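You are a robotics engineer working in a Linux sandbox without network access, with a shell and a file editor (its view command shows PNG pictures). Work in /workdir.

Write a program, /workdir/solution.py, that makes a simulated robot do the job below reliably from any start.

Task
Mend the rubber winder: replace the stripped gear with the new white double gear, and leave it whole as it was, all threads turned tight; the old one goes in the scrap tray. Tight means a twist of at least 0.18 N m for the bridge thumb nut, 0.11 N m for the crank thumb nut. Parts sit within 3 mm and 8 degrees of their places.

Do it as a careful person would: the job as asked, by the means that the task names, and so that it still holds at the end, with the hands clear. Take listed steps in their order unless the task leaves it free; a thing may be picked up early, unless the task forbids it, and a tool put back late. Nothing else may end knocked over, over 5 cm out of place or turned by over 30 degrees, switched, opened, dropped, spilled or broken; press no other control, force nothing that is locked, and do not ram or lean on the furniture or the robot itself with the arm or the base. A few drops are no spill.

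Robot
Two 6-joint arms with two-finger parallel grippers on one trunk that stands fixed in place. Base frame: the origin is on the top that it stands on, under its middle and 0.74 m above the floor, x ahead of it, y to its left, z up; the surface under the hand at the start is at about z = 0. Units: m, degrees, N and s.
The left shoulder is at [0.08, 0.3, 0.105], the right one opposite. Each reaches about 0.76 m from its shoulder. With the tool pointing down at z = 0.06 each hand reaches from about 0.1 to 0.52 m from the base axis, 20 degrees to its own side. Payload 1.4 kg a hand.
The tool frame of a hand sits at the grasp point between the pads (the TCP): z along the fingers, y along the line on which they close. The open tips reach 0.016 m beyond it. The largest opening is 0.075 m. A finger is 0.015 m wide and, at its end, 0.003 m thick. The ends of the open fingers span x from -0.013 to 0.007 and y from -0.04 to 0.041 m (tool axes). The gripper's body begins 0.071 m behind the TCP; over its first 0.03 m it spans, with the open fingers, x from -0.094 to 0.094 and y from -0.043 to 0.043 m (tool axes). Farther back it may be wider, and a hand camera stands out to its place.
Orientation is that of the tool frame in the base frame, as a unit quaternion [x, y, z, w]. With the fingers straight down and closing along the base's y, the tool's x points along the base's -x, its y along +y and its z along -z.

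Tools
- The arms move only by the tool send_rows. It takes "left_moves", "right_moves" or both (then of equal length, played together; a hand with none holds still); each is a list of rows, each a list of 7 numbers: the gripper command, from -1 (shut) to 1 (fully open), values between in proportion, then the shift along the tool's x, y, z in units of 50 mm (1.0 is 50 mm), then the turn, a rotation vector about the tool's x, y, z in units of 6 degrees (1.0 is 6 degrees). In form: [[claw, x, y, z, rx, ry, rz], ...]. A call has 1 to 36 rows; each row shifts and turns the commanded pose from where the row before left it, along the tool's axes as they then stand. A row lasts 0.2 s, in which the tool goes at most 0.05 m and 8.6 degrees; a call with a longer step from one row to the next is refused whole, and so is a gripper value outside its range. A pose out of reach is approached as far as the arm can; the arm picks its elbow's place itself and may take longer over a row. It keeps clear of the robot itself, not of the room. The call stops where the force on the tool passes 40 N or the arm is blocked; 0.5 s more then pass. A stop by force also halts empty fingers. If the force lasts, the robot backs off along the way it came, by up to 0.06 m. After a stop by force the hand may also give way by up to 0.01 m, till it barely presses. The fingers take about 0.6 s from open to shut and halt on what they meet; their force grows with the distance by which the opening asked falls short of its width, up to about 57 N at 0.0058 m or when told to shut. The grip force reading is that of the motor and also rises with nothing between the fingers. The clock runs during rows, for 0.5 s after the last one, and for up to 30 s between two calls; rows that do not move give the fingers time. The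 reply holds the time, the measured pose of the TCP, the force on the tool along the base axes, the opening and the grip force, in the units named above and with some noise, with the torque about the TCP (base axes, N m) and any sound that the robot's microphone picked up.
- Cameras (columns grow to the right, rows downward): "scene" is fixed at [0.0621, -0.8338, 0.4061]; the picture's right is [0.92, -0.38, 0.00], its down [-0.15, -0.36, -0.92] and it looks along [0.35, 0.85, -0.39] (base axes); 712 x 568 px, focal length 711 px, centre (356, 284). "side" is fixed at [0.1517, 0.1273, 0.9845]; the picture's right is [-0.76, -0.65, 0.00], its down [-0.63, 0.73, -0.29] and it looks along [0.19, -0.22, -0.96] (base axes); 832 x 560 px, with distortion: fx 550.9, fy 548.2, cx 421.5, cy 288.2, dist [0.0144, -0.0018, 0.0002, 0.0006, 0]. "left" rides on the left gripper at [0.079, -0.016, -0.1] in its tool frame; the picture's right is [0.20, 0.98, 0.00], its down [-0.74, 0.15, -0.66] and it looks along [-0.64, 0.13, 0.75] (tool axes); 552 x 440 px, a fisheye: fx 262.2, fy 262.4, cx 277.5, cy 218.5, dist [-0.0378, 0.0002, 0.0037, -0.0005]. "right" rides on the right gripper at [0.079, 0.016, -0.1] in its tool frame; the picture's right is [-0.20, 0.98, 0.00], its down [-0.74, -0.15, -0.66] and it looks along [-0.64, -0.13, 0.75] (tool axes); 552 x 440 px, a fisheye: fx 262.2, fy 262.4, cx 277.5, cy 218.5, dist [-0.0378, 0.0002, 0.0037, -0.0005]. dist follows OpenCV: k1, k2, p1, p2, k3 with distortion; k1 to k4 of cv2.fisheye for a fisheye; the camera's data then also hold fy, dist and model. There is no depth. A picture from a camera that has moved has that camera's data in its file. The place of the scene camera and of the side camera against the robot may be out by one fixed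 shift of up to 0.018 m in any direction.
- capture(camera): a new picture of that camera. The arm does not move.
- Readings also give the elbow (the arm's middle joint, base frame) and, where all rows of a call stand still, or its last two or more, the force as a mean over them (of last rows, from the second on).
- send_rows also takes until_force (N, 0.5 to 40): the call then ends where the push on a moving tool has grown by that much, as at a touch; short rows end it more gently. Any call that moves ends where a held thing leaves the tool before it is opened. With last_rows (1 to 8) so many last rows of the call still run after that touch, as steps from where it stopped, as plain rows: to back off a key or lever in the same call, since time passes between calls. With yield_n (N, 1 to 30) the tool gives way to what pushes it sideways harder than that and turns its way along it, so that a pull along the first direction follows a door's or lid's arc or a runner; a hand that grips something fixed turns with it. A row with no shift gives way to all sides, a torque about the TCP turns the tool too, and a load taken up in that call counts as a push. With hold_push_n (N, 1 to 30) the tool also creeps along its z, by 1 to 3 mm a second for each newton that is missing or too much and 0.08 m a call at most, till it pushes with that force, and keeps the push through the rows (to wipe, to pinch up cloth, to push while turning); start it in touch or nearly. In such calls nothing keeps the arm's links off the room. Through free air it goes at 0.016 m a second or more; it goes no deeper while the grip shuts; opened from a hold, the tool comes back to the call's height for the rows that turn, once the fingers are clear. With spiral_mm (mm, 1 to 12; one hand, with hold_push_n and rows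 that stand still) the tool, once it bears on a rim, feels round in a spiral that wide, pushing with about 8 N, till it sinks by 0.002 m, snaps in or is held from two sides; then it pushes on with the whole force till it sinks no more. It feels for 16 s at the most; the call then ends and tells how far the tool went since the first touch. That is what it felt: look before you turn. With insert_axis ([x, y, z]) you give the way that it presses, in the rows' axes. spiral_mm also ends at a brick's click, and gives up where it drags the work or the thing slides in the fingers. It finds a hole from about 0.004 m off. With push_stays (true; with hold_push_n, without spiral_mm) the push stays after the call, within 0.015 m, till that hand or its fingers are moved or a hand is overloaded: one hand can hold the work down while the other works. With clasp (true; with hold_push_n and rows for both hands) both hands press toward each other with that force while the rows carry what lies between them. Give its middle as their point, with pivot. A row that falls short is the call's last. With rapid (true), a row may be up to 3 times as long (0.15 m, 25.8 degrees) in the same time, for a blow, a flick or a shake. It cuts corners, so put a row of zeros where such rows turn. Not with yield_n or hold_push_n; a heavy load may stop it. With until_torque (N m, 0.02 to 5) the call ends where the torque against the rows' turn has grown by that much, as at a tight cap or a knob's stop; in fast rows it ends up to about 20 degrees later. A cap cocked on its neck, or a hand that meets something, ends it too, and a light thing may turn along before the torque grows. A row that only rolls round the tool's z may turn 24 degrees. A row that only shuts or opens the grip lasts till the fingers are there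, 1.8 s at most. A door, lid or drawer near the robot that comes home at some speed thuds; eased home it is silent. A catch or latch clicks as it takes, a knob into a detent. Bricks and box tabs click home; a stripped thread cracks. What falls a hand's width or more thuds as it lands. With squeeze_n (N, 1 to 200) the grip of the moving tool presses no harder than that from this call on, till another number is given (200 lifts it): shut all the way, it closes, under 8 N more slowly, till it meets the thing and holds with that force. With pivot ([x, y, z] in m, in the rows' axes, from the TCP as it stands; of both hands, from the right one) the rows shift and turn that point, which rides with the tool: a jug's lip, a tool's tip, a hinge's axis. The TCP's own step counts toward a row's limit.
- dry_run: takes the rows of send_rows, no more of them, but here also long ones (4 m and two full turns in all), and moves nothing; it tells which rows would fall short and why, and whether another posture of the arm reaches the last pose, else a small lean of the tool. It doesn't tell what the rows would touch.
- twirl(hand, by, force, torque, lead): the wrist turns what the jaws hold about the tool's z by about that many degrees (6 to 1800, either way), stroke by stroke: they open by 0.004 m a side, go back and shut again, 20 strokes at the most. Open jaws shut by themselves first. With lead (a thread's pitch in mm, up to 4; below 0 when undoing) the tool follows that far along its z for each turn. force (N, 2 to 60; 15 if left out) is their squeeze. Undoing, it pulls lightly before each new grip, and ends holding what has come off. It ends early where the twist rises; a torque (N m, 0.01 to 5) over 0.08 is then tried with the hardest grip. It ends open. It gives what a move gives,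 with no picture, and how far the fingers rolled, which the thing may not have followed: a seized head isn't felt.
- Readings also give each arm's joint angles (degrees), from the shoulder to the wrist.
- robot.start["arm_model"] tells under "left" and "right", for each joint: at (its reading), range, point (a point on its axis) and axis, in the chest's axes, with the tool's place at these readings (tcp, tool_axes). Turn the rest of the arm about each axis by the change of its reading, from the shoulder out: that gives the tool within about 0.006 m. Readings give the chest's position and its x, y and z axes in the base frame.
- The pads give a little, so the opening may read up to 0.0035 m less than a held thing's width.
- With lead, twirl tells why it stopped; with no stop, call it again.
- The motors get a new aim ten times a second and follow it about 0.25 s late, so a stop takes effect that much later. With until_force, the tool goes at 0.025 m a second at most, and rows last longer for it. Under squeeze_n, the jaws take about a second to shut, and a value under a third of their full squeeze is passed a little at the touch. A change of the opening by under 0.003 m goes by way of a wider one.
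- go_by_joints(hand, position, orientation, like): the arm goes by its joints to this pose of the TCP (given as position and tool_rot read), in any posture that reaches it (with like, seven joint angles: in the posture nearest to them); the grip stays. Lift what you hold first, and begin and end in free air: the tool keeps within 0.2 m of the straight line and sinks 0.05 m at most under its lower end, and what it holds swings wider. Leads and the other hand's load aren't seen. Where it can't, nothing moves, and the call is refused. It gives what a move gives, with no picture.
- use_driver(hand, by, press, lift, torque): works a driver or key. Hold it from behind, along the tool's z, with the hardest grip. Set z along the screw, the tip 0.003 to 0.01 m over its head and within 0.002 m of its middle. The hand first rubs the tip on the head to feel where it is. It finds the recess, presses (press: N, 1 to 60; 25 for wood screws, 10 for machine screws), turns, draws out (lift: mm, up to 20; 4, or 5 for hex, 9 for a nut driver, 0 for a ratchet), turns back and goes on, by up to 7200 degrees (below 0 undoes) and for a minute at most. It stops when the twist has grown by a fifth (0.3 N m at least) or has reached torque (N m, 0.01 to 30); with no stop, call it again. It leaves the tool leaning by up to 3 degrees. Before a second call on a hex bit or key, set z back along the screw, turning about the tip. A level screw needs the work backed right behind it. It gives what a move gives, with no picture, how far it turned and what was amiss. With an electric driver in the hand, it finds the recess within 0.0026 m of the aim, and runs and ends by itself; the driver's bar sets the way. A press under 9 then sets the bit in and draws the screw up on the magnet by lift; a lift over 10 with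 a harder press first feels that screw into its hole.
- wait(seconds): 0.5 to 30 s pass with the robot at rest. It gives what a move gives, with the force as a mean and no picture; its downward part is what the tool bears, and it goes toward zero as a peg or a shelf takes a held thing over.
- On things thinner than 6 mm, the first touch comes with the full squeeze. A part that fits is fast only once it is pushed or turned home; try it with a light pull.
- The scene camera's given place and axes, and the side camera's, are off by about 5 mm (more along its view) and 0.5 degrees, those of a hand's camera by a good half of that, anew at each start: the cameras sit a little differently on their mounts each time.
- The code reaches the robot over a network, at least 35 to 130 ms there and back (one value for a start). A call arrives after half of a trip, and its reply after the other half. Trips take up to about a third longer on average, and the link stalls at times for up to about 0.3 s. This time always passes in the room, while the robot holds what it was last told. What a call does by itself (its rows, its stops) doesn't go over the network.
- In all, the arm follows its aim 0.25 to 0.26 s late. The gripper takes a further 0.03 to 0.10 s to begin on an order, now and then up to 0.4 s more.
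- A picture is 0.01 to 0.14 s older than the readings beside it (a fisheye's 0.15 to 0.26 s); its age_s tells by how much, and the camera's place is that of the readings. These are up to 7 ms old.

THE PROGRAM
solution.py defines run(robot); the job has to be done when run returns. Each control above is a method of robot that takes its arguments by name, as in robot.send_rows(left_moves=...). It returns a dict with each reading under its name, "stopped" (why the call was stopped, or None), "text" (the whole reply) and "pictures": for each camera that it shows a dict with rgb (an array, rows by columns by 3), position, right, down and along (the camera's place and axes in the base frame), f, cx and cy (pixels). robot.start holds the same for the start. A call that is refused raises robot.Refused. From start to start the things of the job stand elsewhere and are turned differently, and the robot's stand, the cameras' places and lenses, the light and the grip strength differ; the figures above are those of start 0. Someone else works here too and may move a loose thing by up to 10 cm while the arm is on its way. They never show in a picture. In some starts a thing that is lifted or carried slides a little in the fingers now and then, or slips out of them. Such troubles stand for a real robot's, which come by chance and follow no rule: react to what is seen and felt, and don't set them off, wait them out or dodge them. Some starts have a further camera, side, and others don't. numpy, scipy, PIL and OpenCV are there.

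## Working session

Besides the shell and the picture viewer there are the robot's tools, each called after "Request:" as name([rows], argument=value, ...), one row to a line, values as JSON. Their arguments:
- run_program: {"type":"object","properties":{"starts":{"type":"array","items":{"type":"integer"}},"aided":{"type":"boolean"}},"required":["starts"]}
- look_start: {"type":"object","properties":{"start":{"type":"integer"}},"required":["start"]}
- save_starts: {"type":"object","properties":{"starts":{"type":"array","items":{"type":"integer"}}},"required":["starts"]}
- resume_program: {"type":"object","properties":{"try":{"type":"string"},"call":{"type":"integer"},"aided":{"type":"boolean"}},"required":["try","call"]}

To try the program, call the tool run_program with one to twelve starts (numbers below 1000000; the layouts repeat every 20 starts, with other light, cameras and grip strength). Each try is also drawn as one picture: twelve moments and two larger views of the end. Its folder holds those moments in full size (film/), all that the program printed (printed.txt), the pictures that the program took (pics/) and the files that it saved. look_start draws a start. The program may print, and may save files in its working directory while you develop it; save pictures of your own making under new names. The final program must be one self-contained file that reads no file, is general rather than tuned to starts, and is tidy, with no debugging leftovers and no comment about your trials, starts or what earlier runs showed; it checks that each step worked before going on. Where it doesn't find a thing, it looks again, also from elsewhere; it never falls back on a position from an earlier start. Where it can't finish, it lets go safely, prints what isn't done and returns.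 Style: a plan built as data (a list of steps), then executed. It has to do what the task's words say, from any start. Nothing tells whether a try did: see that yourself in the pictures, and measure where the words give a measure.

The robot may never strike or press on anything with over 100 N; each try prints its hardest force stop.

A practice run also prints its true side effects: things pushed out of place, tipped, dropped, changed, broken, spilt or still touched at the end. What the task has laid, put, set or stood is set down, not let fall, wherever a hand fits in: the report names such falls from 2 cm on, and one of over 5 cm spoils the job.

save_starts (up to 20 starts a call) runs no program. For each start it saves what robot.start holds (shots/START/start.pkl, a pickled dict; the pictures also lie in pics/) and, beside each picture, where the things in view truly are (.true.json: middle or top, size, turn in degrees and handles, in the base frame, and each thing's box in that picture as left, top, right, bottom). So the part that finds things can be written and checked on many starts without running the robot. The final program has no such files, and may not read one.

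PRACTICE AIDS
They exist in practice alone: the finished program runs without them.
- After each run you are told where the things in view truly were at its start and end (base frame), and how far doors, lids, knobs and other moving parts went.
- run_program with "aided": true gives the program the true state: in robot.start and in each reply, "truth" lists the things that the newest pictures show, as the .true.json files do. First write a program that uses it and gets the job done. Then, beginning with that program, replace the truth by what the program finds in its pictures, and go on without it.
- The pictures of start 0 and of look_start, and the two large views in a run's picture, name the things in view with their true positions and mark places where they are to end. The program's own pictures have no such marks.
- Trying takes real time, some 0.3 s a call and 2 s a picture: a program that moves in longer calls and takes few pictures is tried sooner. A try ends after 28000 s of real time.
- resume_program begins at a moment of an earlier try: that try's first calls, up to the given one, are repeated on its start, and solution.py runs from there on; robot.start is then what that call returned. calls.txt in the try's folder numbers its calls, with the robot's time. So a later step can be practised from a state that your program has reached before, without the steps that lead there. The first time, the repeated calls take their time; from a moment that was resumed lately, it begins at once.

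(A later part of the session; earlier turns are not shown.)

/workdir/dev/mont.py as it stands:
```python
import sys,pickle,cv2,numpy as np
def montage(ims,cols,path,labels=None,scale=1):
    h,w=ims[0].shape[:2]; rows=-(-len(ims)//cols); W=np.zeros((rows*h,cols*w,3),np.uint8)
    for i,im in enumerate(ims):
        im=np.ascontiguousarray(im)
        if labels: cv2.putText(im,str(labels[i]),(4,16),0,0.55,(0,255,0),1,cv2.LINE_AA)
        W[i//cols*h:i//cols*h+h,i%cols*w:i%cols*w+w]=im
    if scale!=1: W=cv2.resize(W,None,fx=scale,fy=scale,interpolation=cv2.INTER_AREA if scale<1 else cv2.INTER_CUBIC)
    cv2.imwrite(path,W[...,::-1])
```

```bash
cd /workdir; sed -n 1,250p src/e_job.py
```

```text
# ---------------------------------------------------------------- the parts

class Part:
    """A loose thing. `home` is its place on the winder and `pose` where it is thought to be. It is
    gripped with the fingertips `tips` above its underside, where it is `width` wide, with the tool at
    a yaw of `heading` to it; a turn by `period` (0: any turn) leaves it as it was. Going down onto the
    winder, its underside meets the first pin at the height `first` and a close fit at `snug`."""

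    def __init__(self, name, shape, home, width, tips, first, snug=None, heading=0, lean=0, period=0):
        self.name, self.shape, self.home, self.pose = name, shape, home, home
        self.width, self.tips, self.heading, self.lean, self.period = width, tips, heading, lean, period
        self.first, self.snug, self.lost = first, snug or first, False

    @property
    def on_winder(self):
        return not self.lost and np.linalg.norm((self.pose - self.home)[:2, 3]) < 8 < self.pose[2, 3] - 40

    def grip(self, pose, yaw):
        """The tool's pose for gripping the part at `pose`, as near to `yaw` as the part allows."""
        turned = wrap(self.heading + yaw_of(pose) - yaw, self.period) if self.period else 0
        tool = pose @ tool_at(0, 0, self.tips, yaw + turned - yaw_of(pose), self.lean) @ at(0, 0, -TIP)
        return raised(tool, max(0.0, MAT_Z + 1 - apply(tool, FINGERTIP)[2]))


FINGERTIP = np.array([0, 0, TIP])


def make_parts():
    gear = dict(home=at(0, 10, 53), width=22.5, tips=10, first=91, heading=72, lean=8, period=36)
    parts = [Part("crank nut", thumb_nut(BLACK, 10.9), at(0, -30, 116), 22, 3.5, 132),
             Part("left nut", thumb_nut(BRASS, 12.9), at(0, 76, 88.5), 26, 3.5, 105),
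             Part("right nut", thumb_nut(BRASS, 12.9), at(0, -78, 88.5), 26, 3.5, 105),
             Part("crank", CRANK, at(0, -30, 89.7), 20, 9, 132, 111, heading=90, lean=17, period=360),
             Part("bridge", BRIDGE, at(0, -1, 83.5), 36, -6, 132, 105, heading=90, lean=8, period=360),
             Part("spacer", SPACER, at(0, 10, 73), 13, 1.5, 91, heading=70, lean=6),
             Part("drive gear", DRIVE_GEAR, at(0, -30, 53), 17, 20, 132, heading=20, lean=15, period=180),
             Part("old gear", double_gear(TAN), **gear),
             Part("new gear", double_gear(WHITE), **gear),
             Part("tray", TRAY, at(-30, 330, MAT_Z), 0, 0, 0, period=180)]
    for nut, twist in zip(parts, (0.25, 0.35, 0.35)):
        nut.twist, nut.squeeze = twist, 100 * twist
    return {part.name: part for part in parts}


def reddish(rgb):
    red, green, blue = np.moveaxis(rgb, -1, 0)
    return (red > 1.7 * green) & (red > 1.5 * blue) & (green < 1.45 * blue + 8) & (red > 45)


def find_winder(view):
    """The grid square, as a shift, in which the red bridge and deck cover most red pixels."""
    pixels = np.argwhere(reddish(view.rgb)[::2, ::2])[:, ::-1] * 2.0
    sight = view.rays(pixels) @ view.pose[:3, :3].T
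    sight = sight[sight[:, 2] < -0.4]
    shifts = np.stack(np.meshgrid(np.arange(-8, 9), np.arange(-12, 13)), -1).reshape(-1, 2) * GRID_STEP
    covered = np.zeros((len(shifts), len(sight)), bool)
    for z, half_width in ((88.5, 18), (83.5, 18), (53, 31), (48, 31)):
        hits = view.pose[:2, 3] + sight[:, :2] * (z - view.pose[2, 3]) / sight[:, 2:]
        covered |= (np.abs(hits - shifts[:, None] - [0, -1]) < [half_width + 1, 91]).all(-1)
    counts = covered.sum(1)
    return shifts[counts.argmax()] if counts.max() > max(300, 0.6 * len(sight)) else None


# ---------------------------------------------------------------- finding things

class Bench:
    """What is known of the things on the mat, and the ways of finding them and getting round them."""
    LOOKOUTS = [(-50, -150), (-50, -280), (-40, -20), (-50, 110), (40, -230), (30, 30), (-50, 250), (-130, -150)]

    def __init__(self, robot):
        self.right, self.left = Hand(robot, "right"), Hand(robot, "left")
        self.parts = make_parts()
        self.parts["new gear"].pose, self.parts["new gear"].lost = at(-55, -160, MAT_Z), True
        self.parts["crank"].pose = self.parts["crank"].home @ nudge(np.radians([0, 0, 0, -2, 0, 0]))

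    def standing(self, *but):
        held = self.right.load, self.left.load
        return [part for part in self.parts.values() if not part.lost and part not in held + but]

    def summits(self, *but):
        return np.vstack([FIXTURES.summit] + [apply(part.pose, part.shape.summit) for part in self.standing(*but)])

    def screens(self, hand, part):
        """The bodies that may hide a part from the hand's camera."""
        bodies = fingers(hand.pose, hand.opening) + FIXTURES.bodies(np.eye(4))
        if hand.load not in (None, part):
            bodies += hand.load.shape.bodies(hand.pose @ hand.grasp)
        return bodies + [body for other in self.standing(part) for body in other.shape.bodies(other.pose)]

    def travel(self, hand, goal, height):
        """Goes over all that is in the way to where lowering the shoulder by `height` leads to `goal`."""
        start, end, summits, joints = hand.pose, raised(goal, height), self.summits(), hand.joints
        count = int(max(np.linalg.norm((end - start)[:2, 3]) / 24, abs(yaw_of(end) - yaw_of(start)) / 7, 1))
        poses = [between(start, end, k / count) for k in range(count + 1)]
        heights = []
        for pose in poses:
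            near = summits[np.linalg.norm(summits[:, :2] - pose[:2, 3], axis=1) < 170]
            rise = 0.0
            for _ in range(3):
                joints = hand.joints_for(raised(pose, rise), joints)
                rise += max(0.0, -headroom(near, hand.bodies(hand.pose_at(joints)), 14))
            heights.append(pose[2, 3] + rise)
        heights = np.minimum(np.maximum.accumulate(heights), np.maximum.accumulate(heights[::-1])[::-1])
        heights = ndimage.maximum_filter1d(heights, 3)
        hand.hover(goal, height, *(raised(pose, z - pose[2, 3]) for pose, z in zip(poses, heights)))

    def judged(self, hand, view, part, pose, score, bodies):
        colour = part.shape.coloured(view, pose, bodies)
        hand.note("match", part=part.name, at=pose, score=score, colour=colour)
        return pose if score > 0.4 and (colour is None or colour > 0.5 or score > 0.6 and colour > 0.15) else None

    def match(self, hand, view, part, pose, reach=4.5, swing=6):
        """The part's pose near the given one and at its height, or None if the picture does not show it."""
        shape, bodies, level = part.shape, self.screens(hand, part), inverse(pose) @ at(*pose[:3, 3])
        yaws = around(swing, 45 / shape.radius) if part.period else [0]
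        poses = variants(pose, freedom([1, 1, 0, 0, 0, 1], level), around(reach, 0.9), around(reach, 0.9), yaws)
        ways = freedom([reach / 2, reach / 2, 0, 0, 0, 3 * bool(part.period)], level)
        return self.judged(hand, view, part, *shape.refine(view, shape.search(view, poses, bodies), ways, bodies), bodies)

    def match_on_pin(self, hand, view, part, pose, reach=4.5):
        """Likewise for a part on its pin, whose height is in doubt."""
        shape, bodies = part.shape, self.screens(hand, part)
        pose = at(*part.home[:2, 3], pose[2, 3], yaw_of(pose))
        yaws = around(6, 45 / shape.radius) if part.period else [0]
        sags = around(2 * (shape is CRANK), 1)
        pose = shape.search(view, variants(pose, freedom([0, 0, 1, 1, 0, 1]), around(reach, 0.5), sags, yaws), bodies)
        ways = freedom([0.1, 0.1, 2, 0.5, 0.5, 3 * bool(part.period)])
        return self.judged(hand, view, part, *shape.refine(view, pose, ways, bodies), bodies)

    def spot(self, hand, view, part):
        """Seeks a part all over the mat, as far as one picture shows it."""
        for pose in part.shape.candidates(view, self.screens(hand, part)):
            pose = self.match(hand, view, part, pose, 5.4, 90 if part.period in (36, 180) and part.first else 6)
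            if pose is not None:
                return pose
        return None

    def seek(self, hand, part):
        """Looks for a part from one place after another, beginning near where it was."""
        near, part.lost = part.pose[:2, 3], True
        lookouts = sorted(self.LOOKOUTS + [tuple(near)], key=lambda place: np.linalg.norm(place - near))
        for place in lookouts:
            yaw, distance = hand.bearing(np.array(place))
            if 150 < distance < 450:
                self.travel(hand, tool_at(*place, 130, yaw, 10), 0)
                pose = self.spot(hand, hand.look(), part)
                if pose is not None:
                    part.pose, part.lost = pose, False
                    return
        raise Trouble(f"the {part.name} is not to be found")


# ---------------------------------------------------------------- the job

class Job(Bench):
    """The steps of the plan. Each one raises Trouble unless it has seen or felt that it worked."""
    HOVER = 16

    def survey(self, _):
        hand = self.right
        hand.go(tool_at(*hand.pose[:2, 3], 190))
        for place in ((255, -200), (230, -120), (250, -280), (300, -200)):
            hand.go(tool_at(*place, 190, 0, 8))
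            view = hand.picture()
            pose = view.fit_to_mat(at(-330, 170, 0) @ view.pose, inverse(hand.mount)[:3, 3])
            if pose is not None:
                view.pose = pose
                shift = find_winder(view)
                if shift is not None:
                    break
        else:
            raise Trouble("the winder is not to be seen")
        pose = at(*-shift, 0) @ pose
        hand.base = at(*(pose @ inverse(hand.mount) - hand.pose)[:2, 3], 0)
        hand.fixes.append((hand.joints, pose))
        hand.calibrate()
        self.seek(hand, self.parts["new gear"])
        self.set_mount(hand, ((-60, -200), (20, -250), (60, -170)))
        self.left.base = hand.base

    def set_mount(self, hand, places):
        shifts = []
        for place in places:
            self.travel(hand, tool_at(*place, 90, hand.bearing(np.array(place))[0]), 0)
            shifts.append(fit_mount(hand.look(), hand.mount, hand.opening)[0][:3, 3])
        hand.mount = frame(hand.mount[:3, :3], np.median(shifts, 0))
        hand.calibrate()

    # ------------------------------------------------------------ picking up

    def is_free(self, hand, tool, opening, summits, margin):
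        """Whether the hand can take a pose with its wrist not at its limit, and touch nothing."""
        if headroom(summits, hand.bodies(tool, opening), margin) < 0:
            return False
        try:
            joints = hand.joints_for(tool, hand.resting_joints(tool))
        except Trouble:
            return False
        return joints[PITCH] < hand.chain.high[PITCH] - np.radians(4)

    def heading_for(self, hand, part):
        """The yaw from which the part is best gripped where it stands."""
        bearing = hand.bearing(part.pose[:3, 3])[0]
        if part.on_winder:
            return part.heading or bearing
        summits = self.summits(part)
        for yaw in bearing + np.array([0, 30, -30, 60, -60, 90, -90]):
            if self.is_free(hand, part.grip(part.pose, yaw), part.width + 14, summits, 5):
                return yaw
        return bearing

    def reach_for(self, hand, part, yaw=None):
        """Brings the open jaws round a part, finding it first if it is not where it was."""
        hand.claw = (part.width + 14) / 37.5 - 1
        for attempt in range(4):
            if attempt or part.lost:
                self.seek(hand, part)
            heading = self.heading_for(hand, part) if yaw is None else yaw
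            self.travel(hand, part.grip(part.pose, heading), self.HOVER)
            for tries in range(4):
                pose = self.match(hand, hand.look(), part, part.pose, 1.8 if part.on_winder else 4.5)
                if pose is None:
                    break
                part.pose, goal = pose, part.grip(pose, heading)
                if hand.line_up(goal, FINGERTIP, self.HOVER, 1.2) or tries == 3:
                    hand.lower(goal, FINGERTIP, 0.7)
                    return
        raise Trouble(f"the {part.name} keeps getting lost")

    def close_on(self, hand, part):
        hand.grip()
        if not -4 < hand.opening - part.width < 2:
            hand.grip(part.width + 14)
            raise Trouble(f"the jaws missed the {part.name}")
        view, bodies, across = hand.look(), self.screens(hand, part), hand.pose[:3, 1]
        pose = at(*across * (across @ (hand.pose - part.pose)[:3, 3])) @ part.pose
        pads = inverse(pose) @ at(*pose[:3, 3], yaw_of(hand.pose))
        pose = part.shape.search(view, variants(pose, freedom([1, 0, 0, 0, 0, 0], pads), around(1.5, 0.5)), bodies)
        part.pose, score = part.shape.refine(view, pose, freedom([0.7, 0.3, 0, 0.5, 0.7, 2 * bool(part.period)], pads), bodies)
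        hand.note("match", part=part.name, at=part.pose, score=score, colour=None)
        hand.load, hand.grasp = part, inverse(hand.pose) @ part.pose

    def check_grasp(self, hand):
        """Looks at the held part, and follows it if it has slid in the fingers."""
        part, view = hand.load, hand.look()
        pose, bodies, spins = hand.pose @ hand.grasp, fingers(hand.pose, hand.opening), bool(part.period)
        pads = inverse(pose) @ at(*apply(hand.pose, [0, 0, 8]), yaw_of(hand.pose))
        kept, kept_score = part.shape.refine(view, pose, freedom([0.2, 0.2, 0, 0.3, 0.4, 0.5 * spins], pads), bodies)
        slid = variants(pose, freedom([0, 0, 1, 0, 1, 0], pads), around(9, 0.6) - 4, around(12, 1.5))
        slid = part.shape.search(view, slid, bodies)
```

```bash
cd /workdir; sed -n 250,500p src/e_job.py; cat solution.py; cat dev/harness.py; cat dev/data.py
```

```text
        slid = part.shape.search(view, slid, bodies)
        slid, slid_score = part.shape.refine(view, slid, freedom([0.2, 0.3, 2, 1, 3, 2 * spins], pads), bodies)
        hand.note("grasp", part=part.name, was=pose, kept=kept, slid=slid, scores=(kept_score, slid_score))
        part.pose = slid if slid_score > kept_score + 0.12 else kept
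        hand.grasp = inverse(hand.pose) @ part.pose
        return view

    def fetch(self, hand, part):
        """Ends with the part in the hand, clear of what it stood on."""
        if hand.load is not part:
            self.reach_for(hand, part)
            self.close_on(hand, part)
        clear = part.first + 4 if part.on_winder else part.pose[2, 3] + 16
        start = hand.pose
        for extra in (5, 12, 20):
            hand.go(raised(start, max(0, clear - (start @ hand.grasp)[2, 3]) + extra), step=6)
            self.check_grasp(hand)
            if part.pose[2, 3] > clear:
                return
        raise Trouble(f"the {part.name} does not come free")

    # ------------------------------------------------------------ setting down

    def let_go(self, hand):
        """Opens the jaws, lifts them off and looks at how the part stands."""
        part = hand.load
        part.pose, hand.load = hand.pose @ hand.grasp, None
        hand.grip(part.width + 12)
        hand.go(raised(hand.pose, self.HOVER + 6), step=6)
        return hand.look()

    def turned_for(self, hand, pose, yaw, period=0):
        """The pose turned about its z, by whole periods, to bring the holding tool nearest to `yaw`."""
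        turned = wrap(yaw - yaw_of(pose @ inverse(hand.grasp)))
        return pose @ at(0, 0, 0, turned - wrap(turned, period) if period else turned)

    def free_spot(self, hand, part, grasp, hands=None):
        """The nearest place on the mat where the part can be set down and picked up again."""
        summits = self.summits(part)
        if self.trestles is not None and part.name != "bridge":
            summits = np.vstack([summits, apply(raised(self.trestles, 14), BRIDGE.summit)])
        loose = summits[len(FIXTURES.summit):]
        for place in sorted(MAT_POINTS, key=lambda place: np.linalg.norm(place[:2] - hand.pose[:2, 3])):
            if all(200 < each.bearing(place)[1] < 410 for each in hands or [hand]):
                yaw = hand.bearing(place)[0] - yaw_of(inverse(grasp))
                pose = at(*place, yaw)
                outline, bodies = apply(pose, part.shape.summit), part.shape.bodies(pose)
                if (outline[:, 0].min() > -135 and np.abs(outline[:, 1]).max() < 420
                        and headroom(summits, bodies, 14) > 0 and headroom(loose, bodies, 28) > 0
                        and self.is_free(hand, pose @ inverse(grasp), part.width + 14, summits, 14)):
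                    return pose
        raise Trouble(f"there is no room for the {part.name}")

    def set_down(self, hand, pose):
        part = hand.load
        self.travel(hand, pose @ inverse(hand.grasp), 26)
        self.check_grasp(hand)
        goal, point = pose @ inverse(hand.grasp), hand.grasp[:3, 3]
        hand.line_up(goal, point, 26, 3, 4)
        hand.lower(goal, point, 2.5)
        view = self.let_go(hand)
        part.pose = at(*part.pose[:2, 3], pose[2, 3], yaw_of(part.pose))
        found = self.match(hand, view, part, part.pose)
        if found is None:
            raise Trouble(f"the {part.name} does not stand as it was put")
        part.pose = found

    def thread(self, hand, home, seat):
        """Brings the held part over its pins and slides it down to the height `seat`."""
        part = hand.load
        entry, height = raised(home, part.snug - home[2, 3]), part.first - part.snug + 9
        for _ in range(5):
            self.travel(hand, entry @ inverse(hand.grasp), height)
            for _ in range(5):
                self.check_grasp(hand)
                goal, point = entry @ inverse(hand.grasp), hand.grasp[:3, 3]
                if hand.line_up(goal, point, height, 0.55, 0.5 if part.shape is BRIDGE else 1.5):
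                    break
            hand.lower(goal, point, 6)
            self.check_grasp(hand)
            hand.note("probe", part=part.name, off=gap(entry, part.pose))
            if part.pose[2, 3] < part.snug - 2.7:
                break
            self.fetch(hand, part)
        else:
            raise Trouble(f"the {part.name} does not go onto its pin")
        goal = raised(home, seat - home[2, 3] - 2) @ inverse(hand.grasp)
        hand.go(goal, step=4)
        for angle in (4, -4, 8, -8, 0):
            hand.note("seat", part=part.name, off=gap(home, hand.pose @ hand.grasp))
            if (hand.pose @ hand.grasp)[2, 3] < seat + 2:
                return
            hand.go(raised(home @ at(0, 0, 0, angle if part.shape is not BRIDGE else angle / 4), seat - home[2, 3] - 2) @ inverse(hand.grasp), step=4)
        raise Trouble(f"the {part.name} does not go home")

    # ------------------------------------------------------------ steps

    trestles = None

    def park(self, part):
        hand, bridge = self.right, self.parts["bridge"]
        nuts = [self.parts["left nut"], self.parts["right nut"]]
        self.fetch(hand, part)
        if part in nuts:
            if self.trestles is None:
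                self.trestles = self.free_spot(hand, bridge, inverse(bridge.grip(np.eye(4), 90)))
            spot = self.trestles @ at(0, -50 if part is nuts[1] else 50, 0)
            spot = self.turned_for(hand, spot, hand.bearing(spot[:3, 3])[0])
        elif part is bridge:
            left, right = (nut.pose[:3, 3] for nut in nuts)
            spot = at(*(left + right) / 2 + 14 * UP, np.degrees(np.arctan2(*(left - right)[:2] * [-1, 1])))
        else:
            spot = self.free_spot(hand, part, hand.grasp, [hand, self.left] if part.name == "old gear" else None)
        self.set_down(hand, spot)

    def rest_crank(self, part):
        hand = self.right
        self.fetch(hand, part)
        rest, height = at(-30, 170, 21), 9
        for _ in range(5):
            self.travel(hand, rest @ inverse(hand.grasp), height)
            for _ in range(5):
                self.check_grasp(hand)
                goal, point = rest @ inverse(hand.grasp), hand.grasp[:3, 3]
                if hand.line_up(goal, point, height, 0.7):
                    break
            hand.lower(goal, point, 6)
            hand.note("probe", part=part.name, off=gap(rest, hand.pose @ hand.grasp))
            if (hand.pose @ hand.grasp)[2, 3] < 21 - 2.7:
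                break
        else:
            raise Trouble("the crank does not go onto its rest")
        hand.go(raised(rest, -14) @ inverse(hand.grasp), step=4)
        view = self.let_go(hand)
        found = self.match(hand, view, part, at(-30, 170, MAT_Z), 2.7)
        if found is None:
            part.lost = True
            raise Trouble("the crank is not on its rest")
        part.pose = found

    def put_on(self, part):
        hand = self.right
        self.fetch(hand, part)
        home = self.turned_for(hand, part.home, part.heading or hand.bearing(part.home[:3, 3])[0], part.period)
        seat = part.home[2, 3] + (6 if part.name.endswith("nut") else 0)
        self.thread(hand, home, seat)
        view = self.let_go(hand)
        found = self.match_on_pin(hand, view, part, part.pose)
        if found is None or found[2, 3] > seat + 2:
            raise Trouble(f"the {part.name} does not sit in its place")
        part.pose = raised(found, seat - found[2, 3])

    def scrap(self, part):
        hand, tray = self.left, self.parts["tray"]
        self.travel(self.right, tool_at(-60, -230, 130), 0)
        hand.go(tool_at(*hand.pose[:2, 3], 170), tool_at(-20, 330, 170, hand.bearing(np.array([-20, 330]))[0], 8))
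        hand.look()
        self.set_mount(hand, ((-60, 400), (40, 380), (40, 250)))
        self.seek(hand, tray)
        self.fetch(hand, part)
        spot = raised(tray.pose, 4)
        self.set_down(hand, self.turned_for(hand, spot, hand.bearing(spot[:3, 3])[0]))
        self.travel(hand, tool_at(0, 400, 150), 0)

    # ------------------------------------------------------------ nuts

    def sweep(self, hand, nut):
        """The widest range of yaws through which the open jaws can turn round a nut."""
        bearing, summits = hand.bearing(nut.home[:3, 3])[0], self.summits(nut)
        yaws = bearing + around(105, 5)
        free = [headroom(summits[summits[:, 2] > nut.home[2, 3] + 19], gripper(nut.grip(nut.home, yaw), nut.width + 11), 2) > 0 for yaw in yaws]
        runs = ndimage.label(free)[0]
        yaws = yaws[runs == np.bincount(runs)[1:].argmax() + 1]
        return yaws[0], yaws[-1]

    def stroke(self, hand, nut, start, end, squeeze):
        """Swings the open jaws back to one yaw, grips the nut and turns it to the other."""
        place = nut.grip(nut.pose, start)[:3, 3] + 1.5 * UP
        hand.send(hand.jaw_rows(nut.width + 11) + hand.swing_rows(place, yaw_of(hand.pose), start), rapid=True)
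        rise = (end - start) / 360
        hand.send(hand.jaw_rows(nut.width - squeeze) + hand.swing_rows(place + rise * UP, start, end), rapid=True)
        nut.pose = raised(nut.pose, np.clip(nut.pose[2, 3] + rise - nut.home[2, 3], 0, 6.0) + nut.home[2, 3] - nut.pose[2, 3])

    def nut_height(self, hand, nut):
        pose = self.match_on_pin(hand, hand.look(), nut, nut.pose, 3)
        return (nut.pose if pose is None else pose)[2, 3] - nut.home[2, 3]

    def unscrew(self, nut):
        hand = self.right
        low, high = self.sweep(hand, nut)
        self.reach_for(hand, nut, low)
        needed = int(np.ceil(6.2 * 360 / (high - low)))
        for count in range(needed + 8):
            self.stroke(hand, nut, low, high, 5 if count == 0 else 2.8)
            if count % 3 == 0:
                self.nut_height(hand, nut)
            if count + 1 >= needed:
                hand.grip(nut.width + 14)
                self.reach_for(hand, nut, (low + high) / 2)
                self.close_on(hand, nut)
                start = hand.pose
                hand.go(raised(start, 9), step=4)
                if hand.pose[2, 3] > start[2, 3] + 4:
                    return
                hand.load = None
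        raise Trouble(f"the {nut.name} does not come off")

    def screw(self, nut):
        hand = self.right
        low, high = self.sweep(hand, nut)
        self.reach_for(hand, nut, high)
        for count in range(int(np.ceil(6.0 * 360 / (high - low)))):
            self.stroke(hand, nut, high, low, 2.5)
            hand.note("say", text=f"stroke {count} twist {hand.twist:.3f} gf {hand.reply['right_grip_force']}")
            if count % 3 == 0:
                self.nut_height(hand, nut)
        nut.pose = nut.home
        for _ in range(6):
            place, yaw = nut.grip(nut.pose, high)[:3, 3] + 1.5 * UP, high
            hand.send(hand.jaw_rows(nut.width + 11) + hand.swing_rows(place, yaw_of(hand.pose), yaw), rapid=True)
            hand.grip(None, nut.squeeze)
            while yaw > low + 5 and -hand.twist < nut.twist:
                step = min(yaw - low, 4 if -hand.twist > 0.13 else 14)
                hand.send(hand.swing_rows(place, yaw, yaw - step, 30))
                yaw -= step
                hand.note("say", text=f"tighten {yaw:.0f} {yaw_of(hand.pose):.1f} twist {hand.twist:.3f} gf {hand.reply['right_grip_force']}")
            tight = -hand.twist >= nut.twist
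            hand.grip(nut.width + 12, 200)
            if tight:
                hand.go(raised(hand.pose, self.HOVER + 6), step=6)
                if self.nut_height(hand, nut) < 2:
                    return
                break
        raise Trouble(f"the {nut.name} does not turn tight")
import sys; sys.path.insert(0,'/workdir/dev')
from harness import *
from core import *
FULL=[('survey',None),('unscrew','crank nut'),('park','crank nut'),('rest_crank','crank'),('unscrew','left nut'),('park','left nut'),('unscrew','right nut'),('park','right nut'),
 ('park','bridge'),('park','spacer'),('park','drive gear'),('park','old gear'),('put_on','new gear'),('put_on','drive gear'),('put_on','spacer'),('put_on','bridge'),
 ('put_on','right nut'),('screw','right nut'),('put_on','left nut'),('screw','left nut'),('put_on','crank'),('put_on','crank nut'),('screw','crank nut'),('scrap','old gear')]
def run(robot):
    job=begin(robot)
    play(job,FULL,3)
"""practice harness: counts calls, logs, pickles the job between steps"""
import pickle,os,sys,glob,types,numpy as np,time,traceback
np.set_printoptions(precision=2,suppress=True,linewidth=200)
def load_core():
    m=types.ModuleType('core'); sys.modules['core']=m
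    src=''.join(open(f).read() for f in sorted(glob.glob('/workdir/src/[a-z]_*.py')))
    open('core_used.py','w').write(src) if 'runs' in os.getcwd() else None
    exec(compile(src,'core_used.py','exec'),m.__dict__); return m
core=load_core()
class Proxy:
    def __init__(s,robot,n=0): s._r=robot; s.n=n; s.start=robot.start; s.Refused=robot.Refused; s.t=0; s.truth=None; s.npic=0
    def __getattr__(s,k):
        if k.startswith('_'): raise AttributeError(k)
        f=getattr(s._r,k)
        def g(**kw):
            s.n+=1; r=f(**kw); s.t=r.get('t',s.t)
            if 'truth' in r: s.truth=r['truth']
            if k=='capture': s.pic=list(r['pictures'].values())[0]
            txt=r.get('text','')
            if r.get('stopped') or any(w in txt for w in('hear','ound','thud','click','crack')): ev('%d SAYS %s | %s'%(s.n,r.get('stopped'),[l for l in txt.split('\n') if any(w in l for w in('hear','ound','thud','click','crack'))]))
            return r
        return g
    def __getstate__(s): return dict(n=s.n,t=s.t)
LOG=[]; STEP=['']; W0=[np.zeros(3)]
TN={'crank nut':'crank thumb nut','left nut':'bridge thumb nut','right nut':'bridge thumb nut','crank':'crank','bridge':'gear bridge','spacer':'spacer collar','drive gear':'drive gear','old gear':'stripped gear','new gear':'white double gear','tray':'scrap tray'}
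def ev(*a):
    if 'runs' in os.getcwd():
        with open('events.txt','a') as f: print(*a,file=f)
def f1(v): return '['+' '.join('%.1f'%x for x in v)+']'
def brief(P): return '%s y%.1f t%.1f'%(f1(P[:3,3]),core.yaw_of(P),core.tilt_of(P))
def true_of(truth,name,near):
    c=[t for t in truth or [] if t['name']==TN[name] and 'centre' in t]
    if not c: return 'T?'
    t=min(c,key=lambda t:np.linalg.norm(np.array(t['centre'])*1e3+W0[0]-near)); p=np.array(t['centre'])*1e3+W0[0]
    if name=='crank': a=np.radians(t['yaw']+90); p[:2]-=25.5*np.array([-np.sin(a),np.cos(a)])
    return 'T[%.0f %.0f %.1f] y%.0f t%d'%(p[0],p[1],p[2]-t['size'][2]*500,core.wrap(t['yaw']+90),t['tilt'])
D6=np.array([1,1,1,57.3,57.3,57.3])
def note(self,kind,**d):
    d.update(kind=kind,side=self.side,n=self.robot.n,t=self.robot.t,joints=self.joints,pose=self.pose,aim=self.aim,opening=self.opening,mount=self.mount,base=self.base,offsets=self.offsets,step=STEP[0],claw=self.claw,load=self.load and self.load.name,grasp=self.grasp,twist=self.twist)
    r=self.reply; d['F']=r.get(self.side+'_wrist_force'); d['Tq']=r.get(self.side+'_wrist_torque'); d['gf']=r.get(self.side+'_grip_force'); d['reported']=self.reported
    n=self.robot.n; truth=getattr(self.robot,'truth',None)
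    if 'view' in d:
        d.pop('view'); d['pic']={k:v for k,v in self.robot.pic.items() if k!='rgb'}; d['truth']=truth
        if JOB: d['poses']={k:p.pose for k,p in JOB[0].parts.items()}
        if d['fit'] is None: ev(n,'NO GRID',brief(self.pose))
        else:
            c=core.gap(self.pose,d['fit']@core.inverse(self.mount))*D6
            if np.abs(c).max()>3.5: ev(n,'big correction',f1(c))
    elif kind=='match': ev(n,'match',d['part'],brief(d['at']),'s%.2f c%s'%(d['score'],d['colour'] and round(d['colour'],2)),true_of(truth,d['part'],d['at'][:3,3]))
    elif kind=='grasp':
        g=core.inverse(d['was'])@d['slid']
        ev(n,'grasp',d['part'],brief(d['kept']),'s%.2f/%.2f'%d['scores'],'slid',f1(core.gap(d['was'],d['slid'])*D6),'op%.1f'%self.opening,true_of(truth,d['part'],d['kept'][:3,3]))
    elif kind in('probe','seat'): ev(n,kind,d['part'],f1(d['off']*D6),'F',d['F'])
    elif kind=='miss': ev(n,'   miss',f1(d['miss'][:2]),'%.1f'%np.degrees(d['miss'][5]),''.join('%d'%o for o in d['off']))
    elif kind=='say': ev(n,d['text'])
    LOG.append(d)
core.Hand.note=note; JOB=[]
def save(job,name):
    for h in (job.right,job.left): h.reply={k:v for k,v in h.reply.items() if k!='pictures'}
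    shapes={k:p.shape for k,p in job.parts.items()}
    for p in job.parts.values(): p.shape=None
    pickle.dump(job,open('state_%d.pkl'%job.right.robot.n,'wb')); pickle.dump(LOG,open('log.pkl','wb'))
    for k,p in job.parts.items(): p.shape=shapes[k]
    ev('== %s: call %d t %.0f cpu %.0f'%(name,job.right.robot.n,job.right.robot.t,time.process_time())); STEP[0]=name
def origin(robot):
    c=[t['centre'] for t in robot.start.get('truth',[]) if t['name']=='winder frame']
    if c: W0[0]=-np.array([c[0][0],c[0][1],0])*1e3
def begin(robot):
    origin(robot); JOB[:]=[core.Job(Proxy(robot))]; return JOB[0]
def load(folder,n):
    job=pickle.load(open(glob.glob('/workdir/runs/%s*/state_%d.pkl'%(folder,n))[0],'rb'))
    for k,p in core.make_parts().items():
        old=job.parts[k]; keep=old.pose,old.home; old.__dict__.update(p.__dict__); old.pose,old.home=keep
    return job
def resume(robot,folder,n):
    job=load(folder,n); p=Proxy(robot,n); origin(robot)
    job.right.robot=job.left.robot=p; JOB[:]=[job]
    for h in (job.right,job.left): h.take(robot.start) if h.side+'_position' in robot.start else 0
    return job
def err(h,G):
    return core.gap(G,h.pose)*D6
def start_no(): return int(os.getcwd().split('start')[-1])
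def play(job,plan,tries=2):
    for step,name in plan:
        for k in range(tries):
            try:
                (getattr(job,step) if isinstance(step,str) else lambda p:step(job,p))(job.parts.get(name)); break
            except core.Trouble as e: ev(job.right.robot.n,'TROUBLE',e); print(job.right.robot.n,step,name,e)
            except Exception: save(job,'crash'); raise
        else: save(job,'gave up'); return False
        save(job,'%s %s'%(getattr(step,'__name__',step),name))
    print('done',job.right.robot.t); return True
from harness import *
from core import *
from mont import montage
import json
def looks(run):
    d=glob.glob('/workdir/runs/%s'%(run if run.endswith('/') else run+'*'))[0]
    L=[e for e in pickle.load(open(d+'/log.pkl','rb')) if e['kind']=='look']
    fs=sorted(glob.glob(d+'/pics/*_right.json')+glob.glob(d+'/pics/*_left.json'),key=lambda f:int(f.split('/')[-1].split('_')[0]))
    js=[json.load(open(f)) for f in fs]; i=0
    for e in L:
        for k in range(i,len(fs)):
            if np.allclose(js[k]['position'],e['pic']['position'],atol=1e-6): e['file']=fs[k][:-5]+'.png'; i=k+1; break
    return L
def view_of(e):
    v=View(dict(e['pic'],rgb=cv2.imread(e['file'])[...,::-1])); v.pose=e['fit'] if e['fit'] is not None else e['pose']@e['mount']
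    v.tool=v.pose@inverse(e['mount']); v.opening=e['opening']; return v
def rectify(v,centre,size,px,mode='top'):
    """ortho picture of plane z through centre (x up, y left), or a pinhole zoom (mode 'zoom')"""
    g=(np.arange(px)+.5)/px*size-size/2; a,b=np.meshgrid(g,g); c=np.array(centre,float)
    if mode=='top': ex,ey=np.array([0,-1.,0]),np.array([-1.,0,0])
    else:
        d=c-v.pose[:3,3]; d/=np.linalg.norm(d); ex=np.cross(d,UP); ex/=np.linalg.norm(ex); ey=np.cross(d,ex)
    P=c+a[...,None]*ex+b[...,None]*ey
    im=cv2.remap(v.rgb,v.project(P).astype(np.float32),None,cv2.INTER_CUBIC)
    def to(Q):
        o=v.pose[:3,3]; n=np.cross(ex,ey); t=((c-o)@n)/((Q-o)@n); H=o+(Q-o)*t[:,None]-c
        return (np.c_[H@ex,H@ey]+size/2)/size*px-.5
    return np.clip(im,0,255).astype(np.uint8),to
def gamma(im,g=0.65): return (255*(im/255.)**g).astype(np.uint8)
def ticks(im,size,step=5):
    px=im.shape[0]; im=np.ascontiguousarray(im)
    for k in np.arange(-(size//2//step),size//2//step+1):
        p=int(round((k*step+size/2)/size*px)); l=8 if k%2==0 else 4
        cv2.line(im,(p,px//2-l//2),(p,px//2+l//2),(0,255,255),1); cv2.line(im,(px//2-l//2,p),(px//2+l//2,p),(0,255,255),1)
    return im
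def overlay(v,shape,pose,bodies,size,px=500,g=0.65,centre=None,mode='zoom'):
    c=apply(pose,[0,0,shape.height/2]) if centre is None else apply(pose,centre)
    im,to=rectify(v,c,size,px,mode); im=np.ascontiguousarray(gamma(im,g))
    P,_=shape.edges(v,pose,bodies)
    for p in to(apply(pose,P)): cv2.circle(im,(int(p[0]*4),int(p[1]*4)),4,(0,255,0),-1,cv2.LINE_AA,2)
    return im
FLAT=np.diag([3,3,0,0,0,0.1])[[0,1,5]]
ALL=np.diag([3,3,3,.1,.1,.1])
def six(P): return np.r_[P[:3,3],np.degrees(turn_vector(P[:3,:3]))]
```

View /workdir/runs/017_start14/film.png

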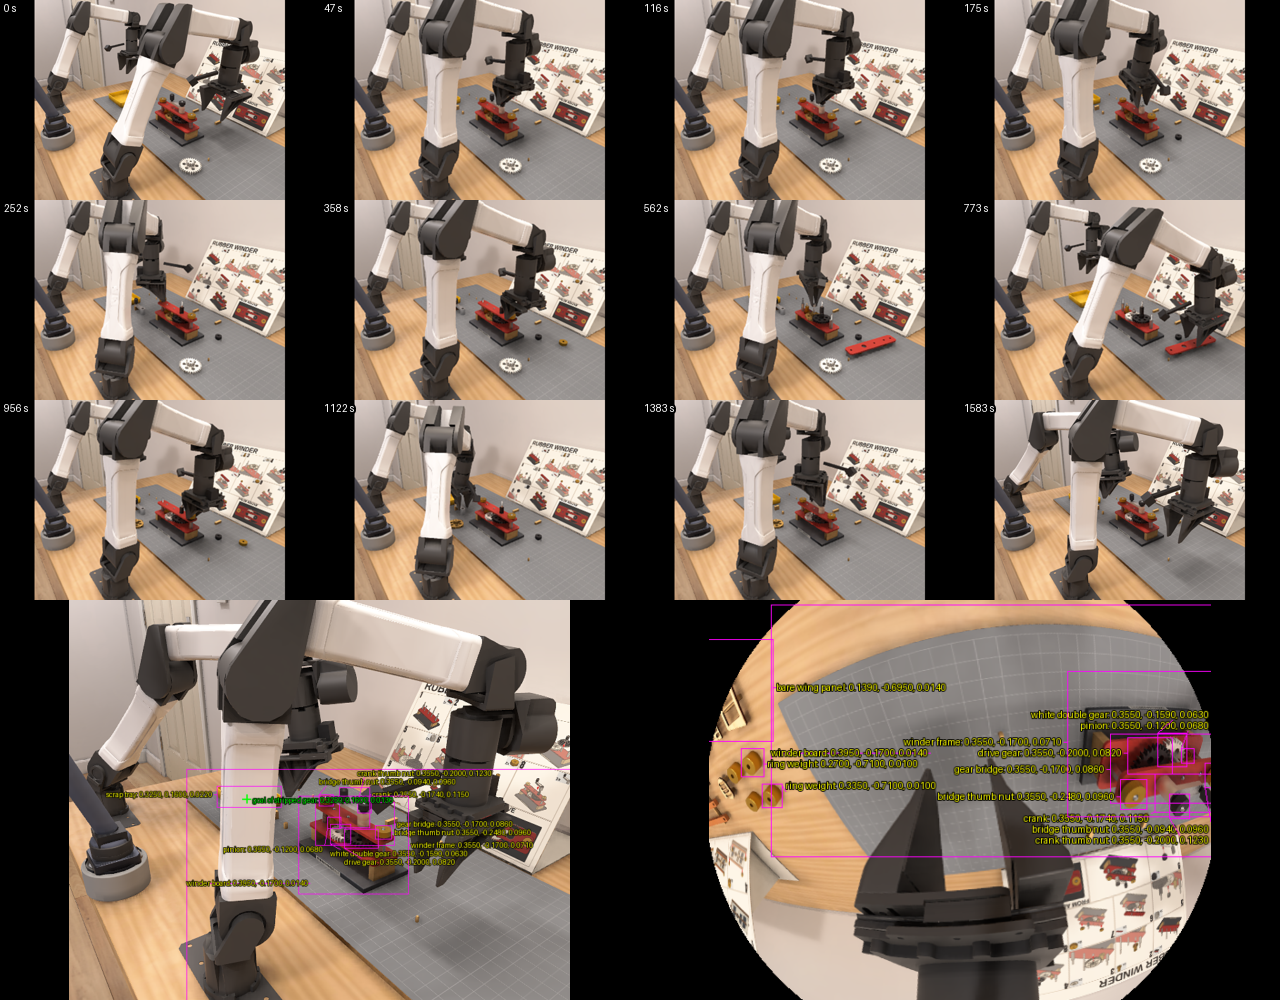

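```bash
cd /workdir; ls runs | tr '\n' ' '; cat dev/t25.py; cat dev/t23.py; cat dev/slides.py; cat dev/ov.py; grep '==' runs/017_start14/events.txt; df -h /workdir | tail -1
```

```text
002_start0 003_start0 004_start0 005_start1 005_start2 005_start3 006_start0 006_start3 006_start6 007_start0 008_start0 009_start0 010_start0 010_start3 011_start0 012_start0 013_start0 014_start0 015_start0 016_start0 016_start1 016_start14 016_start2 017_start14 017_start15 017_start2 017_start3 017_start4 017_start5 017_start6 017_start9 from data import *
from scipy.optimize import minimize
def crank(p):
    low,top,ky,kr,kl,kt,er,hr,sq=p
    return Shape(STEEL, Prism(np.vstack([circle(hr)[16:], [hr, 0], circle(er, 0, ky)[:17]]), low, top, box(sq, sq)),
              Prism(circle(hr), 0, low), Prism(circle(kr, 0, ky), kl, kt))
V=[]
for run,ns,P in (('016_start0',(97,275),at(-31,170.5,9,0)),('016_start1',(71,82),at(-29.2,171,9,2)),('016_start14',(86,242),at(-29.2,190,9,4))):
    K={e['n']:e for e in looks(run+'/')}
    for n in ns:
        v=view_of(K[n]); v.pose=at(-0.2,-0.3,0)@v.pose; v.tool=at(-0.2,-0.3,0)@v.tool; V.append((run,n,v,P,fingers(v.tool,v.opening)))
p=np.array([18,25,52,7.5,30,50,7,10,5.1])
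def score(S,poses):
    tot=0
    for (run,n,v,P,B) in V:
        P=poses[run]; pts,tan=S.edges(v,P,B)
        if len(pts)<20: continue
        s=v.edge_strength(*v.normals(apply(P,pts)[None],(tan@P[:3,:3].T)[None])); tot+=(s/(s+0.03)).mean()
    return tot/len(V)
poses={run:P for run,n,v,P,B in V}
for it in range(4):
    S=crank(p)
    for run in poses:
        for ax,rng in ((0,1),(1,1),(5,1.5)):
            c=[poses[run]@nudge(np.eye(6)[ax]*d*(1 if ax<3 else 0.01745)) for d in around(rng,0.2)]
            poses[run]=max(c,key=lambda P:score(S,{**poses,run:P}))
    for i in range(len(p)):
        c=[p+np.eye(len(p))[i]*d for d in around(1.5 if it<2 else 0.6,0.3 if it<2 else 0.15)]
        p=max(c,key=lambda q:score(crank(q),poses))
    print(p,score(crank(p),poses),[brief(P) for P in poses.values()])
S=crank(p); ims=[overlay(v,S,poses[run],B,100,500,centre=(0,25,25)) for run,n,v,P,B in V[:3]]
for run,ns in (('016_start0',(56,62,66,69)),('016_start1',(55,57,60)),('016_start14',(61,63,66))):
    K={e['n']:e for e in looks(run+'/')}
    for n in ns:
        v=view_of(K[n]); v.pose=at(-0.2,-0.3,0)@v.pose; v.tool=at(-0.2,-0.3,0)@v.tool; B=fingers(v.tool,v.opening)+FIXTURES.bodies(np.eye(4))
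        P=at(0,-30,90.3)@nudge(np.radians([0,0,0,-2.5,0,0]))
        P,s=S.refine(v,P,freedom([0.3,0.15,2,2,0.5,2]),B); print(run,n,six(P),s)
        if n in(56,60,61): ims.append(overlay(v,S,P,B,100,500,centre=(0,25,25)))
montage(ims,3,'/workdir/pics/m1.png',['']*len(ims))
from data import *
# replay the grasp estimate of a run with other settings
def truepose(e,name,near):
    return true_of(e['truth'],name,near)
for run in sys.argv[2:]:
    d=glob.glob('/workdir/runs/%s'%run)[0]
    L=pickle.load(open(d+'/log.pkl','rb')); K={e['n']:e for e in looks(run+'/')}; parts=make_parts()
    c=[t['centre'] for e in K.values() for t in e['truth'] or [] if t['name']=='winder frame']; W0[0]=-np.array([c[0][0],c[0][1],0])*1e3
    name=sys.argv[1].replace('_',' '); part=parts[name]; S=part.shape; grasp=None; pose=None
    for x in L:
        if x['kind'] not in('match','grasp') or x['part']!=name: continue
        e=K[x['n']]; v=view_of(e); v.pose=at(-0.2,-0.3,0)@v.pose; v.tool=at(-0.2,-0.3,0)@v.tool
        B=fingers(v.tool,v.opening); spins=bool(part.period)
        if x['kind']=='match' and v.opening>part.width+3:
            z=MAT_Z if x['at'][2,3]<20 else part.home[2,3]
            pose=at(*x['at'][:2,3],z,yaw_of(x['at'])); B=B+FIXTURES.bodies(np.eye(4))
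            pose=S.search(v,variants(pose,freedom([1,1,0,0,0,0]),around(1.8,.6),around(1.8,.6)),B)
            pose,s=S.refine(v,pose,freedom([1,1,0,0,0,3*spins]),B)
            print(x['n'],'open',brief(pose),'%.2f'%s,truepose(e,name,pose[:3,3])); grasp=None
        elif x['kind']=='match':
            if pose is None: continue
            B=B+FIXTURES.bodies(np.eye(4))
            ax=v.tool[:3,1]; pose=at(*ax*(ax@(v.tool[:3,3]-pose[:3,3])))@pose
            pads=inverse(pose)@at(*pose[:3,3],yaw_of(v.tool))
            p2=S.search(v,variants(pose,freedom([1,0,0,0,1,0],pads),around(1.5,.5),around(4,1)),B)
            p2,s=S.refine(v,p2,freedom([0.7,0.3,0,0.7,2,2*spins],pads),B)
            print(x['n'],'shut',brief(pose),'->',brief(p2),'%.2f'%s,truepose(e,name,pose[:3,3])); grasp=inverse(v.tool)@p2
        elif grasp is not None:
            pose=v.tool@grasp; pads=inverse(pose)@at(*apply(v.tool,[0,0,8]),yaw_of(v.tool))
            kept,ks=S.refine(v,pose,freedom([0.2,0.2,0,0.3,0.5,0.5*spins],pads),B)
            slid=S.search(v,variants(pose,freedom([0,0,1,0,1,0],pads),around(9,0.6)-4,around(12,1.5)),B)
            slid,ss=S.refine(v,slid,freedom([0.2,0.3,2,1,3,2*spins],pads),B)
            new=slid if ss>ks+0.12 else kept; grasp=inverse(v.tool)@new
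            print(x['n'],'held',brief(kept),'%.2f/%.2f'%(ks,ss),f1(gap(pose,slid)*D6),truepose(e,name,pose[:3,3]))
from harness import *
from core import *
for d in sorted(glob.glob('/workdir/runs/%s*'%sys.argv[1])):
    L=pickle.load(open(d+'/log.pkl','rb')); K=[e for e in L if e['kind']=='look']
    c=[t['centre'] for e in K for t in e['truth'] or [] if t['name']=='winder frame']; W=-np.array([c[0][0],c[0][1],0])*1e3
    print(d); last=None; seen={}
    for e in K:
        if e['fit'] is None: continue
        tool=e['fit']@inverse(e['mount'])
        for t in e['truth']:
            if 'centre' not in t or t['name'] in('bridge thumb nut','ring weight') or (e['load'] and TN[e['load']]==t['name']): 
                if e['load'] and TN[e['load']]==t['name']: seen.pop(t['name'],None)
                continue
            p=np.array(t['centre'])*1e3+W; k=t['name']
            if k in seen and (np.linalg.norm(p-seen[k][0])>(0.5 if 'winder' in k or 'tray' in k else 3.5) or (abs(wrap(t['yaw']-seen[k][1]))>4 and 'nut' not in k)) and not ('nut' in k and np.linalg.norm((p-seen[k][0])[:2])<2): print('   moved',k,seen[k][2],'->',e['n'],seen[k][0],p,seen[k][1],t['yaw'],e['step'])
            seen[k]=(p,t['yaw'],e['n'])
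        if not e['load']: last=None; continue
        T=[t for t in e['truth'] if t['name']==TN[e['load']]]
        if not T: continue
        p=min((np.array(t['centre'])*1e3+W for t in T),key=lambda p:np.linalg.norm(p-tool[:3,3])); q=apply(inverse(tool),p)
        if last is not None and np.linalg.norm(q-last[1])>1.8: print('  slide',e['load'],last[0],'->',e['n'],'tool',q-last[1],'world',tool[:3,:3]@(q-last[1]),'op %.1f %.1f'%(last[2],e['opening']))
        last=(e['n'],q,e['opening'])
from data import *
# ov.py run n[:name] ... : overlay the estimate at these calls
run=sys.argv[1]; d=glob.glob('/workdir/runs/%s'%run)[0]
L=pickle.load(open(d+'/log.pkl','rb')); K={e['n']:e for e in looks(run+'/')}; parts=make_parts(); ims=[];lab=[]
for a in sys.argv[2:]:
    n=int(a.split(':')[0]); e=K[n]; v=view_of(e); m=[x for x in L if x['n']==n and x['kind'] in('match','grasp')]
    name=a.split(':')[1].replace('_',' ') if ':' in a else m[0]['part']; S=parts[name].shape
    m=[x for x in m if x['part']==name]
    P=(m[0]['at'] if 'at' in m[0] else m[0]['kept']) if m else e['poses'][name]
    ims.append(overlay(v,S,P,fingers(v.tool,v.opening),max(50,2.3*S.radius if S is not CRANK else 110),400,centre=(0,25,25) if S is CRANK else None)); lab.append(a)
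montage(ims,4 if len(ims)>3 else len(ims),'/workdir/pics/m1.png',lab)
== survey None: call 11 t 25 cpu 9
== unscrew crank nut: call 52 t 149 cpu 14
== park crank nut: call 61 t 165 cpu 18
== rest_crank crank: call 85 t 206 cpu 21
== unscrew left nut: call 123 t 329 cpu 25
== park left nut: call 131 t 343 cpu 28
== unscrew right nut: call 188 t 484 cpu 35
== park right nut: call 196 t 496 cpu 37
== park bridge: call 217 t 536 cpu 41
== park spacer: call 238 t 574 cpu 46
== park drive gear: call 253 t 603 cpu 50
== park old gear: call 266 t 627 cpu 53
== put_on new gear: call 293 t 676 cpu 59
== put_on drive gear: call 312 t 708 cpu 63
== put_on spacer: call 353 t 763 cpu 70
== put_on bridge: call 374 t 802 cpu 75
== put_on right nut: call 396 t 838 cpu 81
== screw right nut: call 447 t 965 cpu 86
== put_on left nut: call 469 t 999 cpu 91
== screw left nut: call 505 t 1114 cpu 95
== put_on crank: call 576 t 1218 cpu 107
== put_on crank nut: call 616 t 1283 cpu 114
== screw crank nut: call 657 t 1407 cpu 119
== gave up: call 726 t 1583 cpu 195
/dev/vda        252G  2.3G   79G   3% /
```

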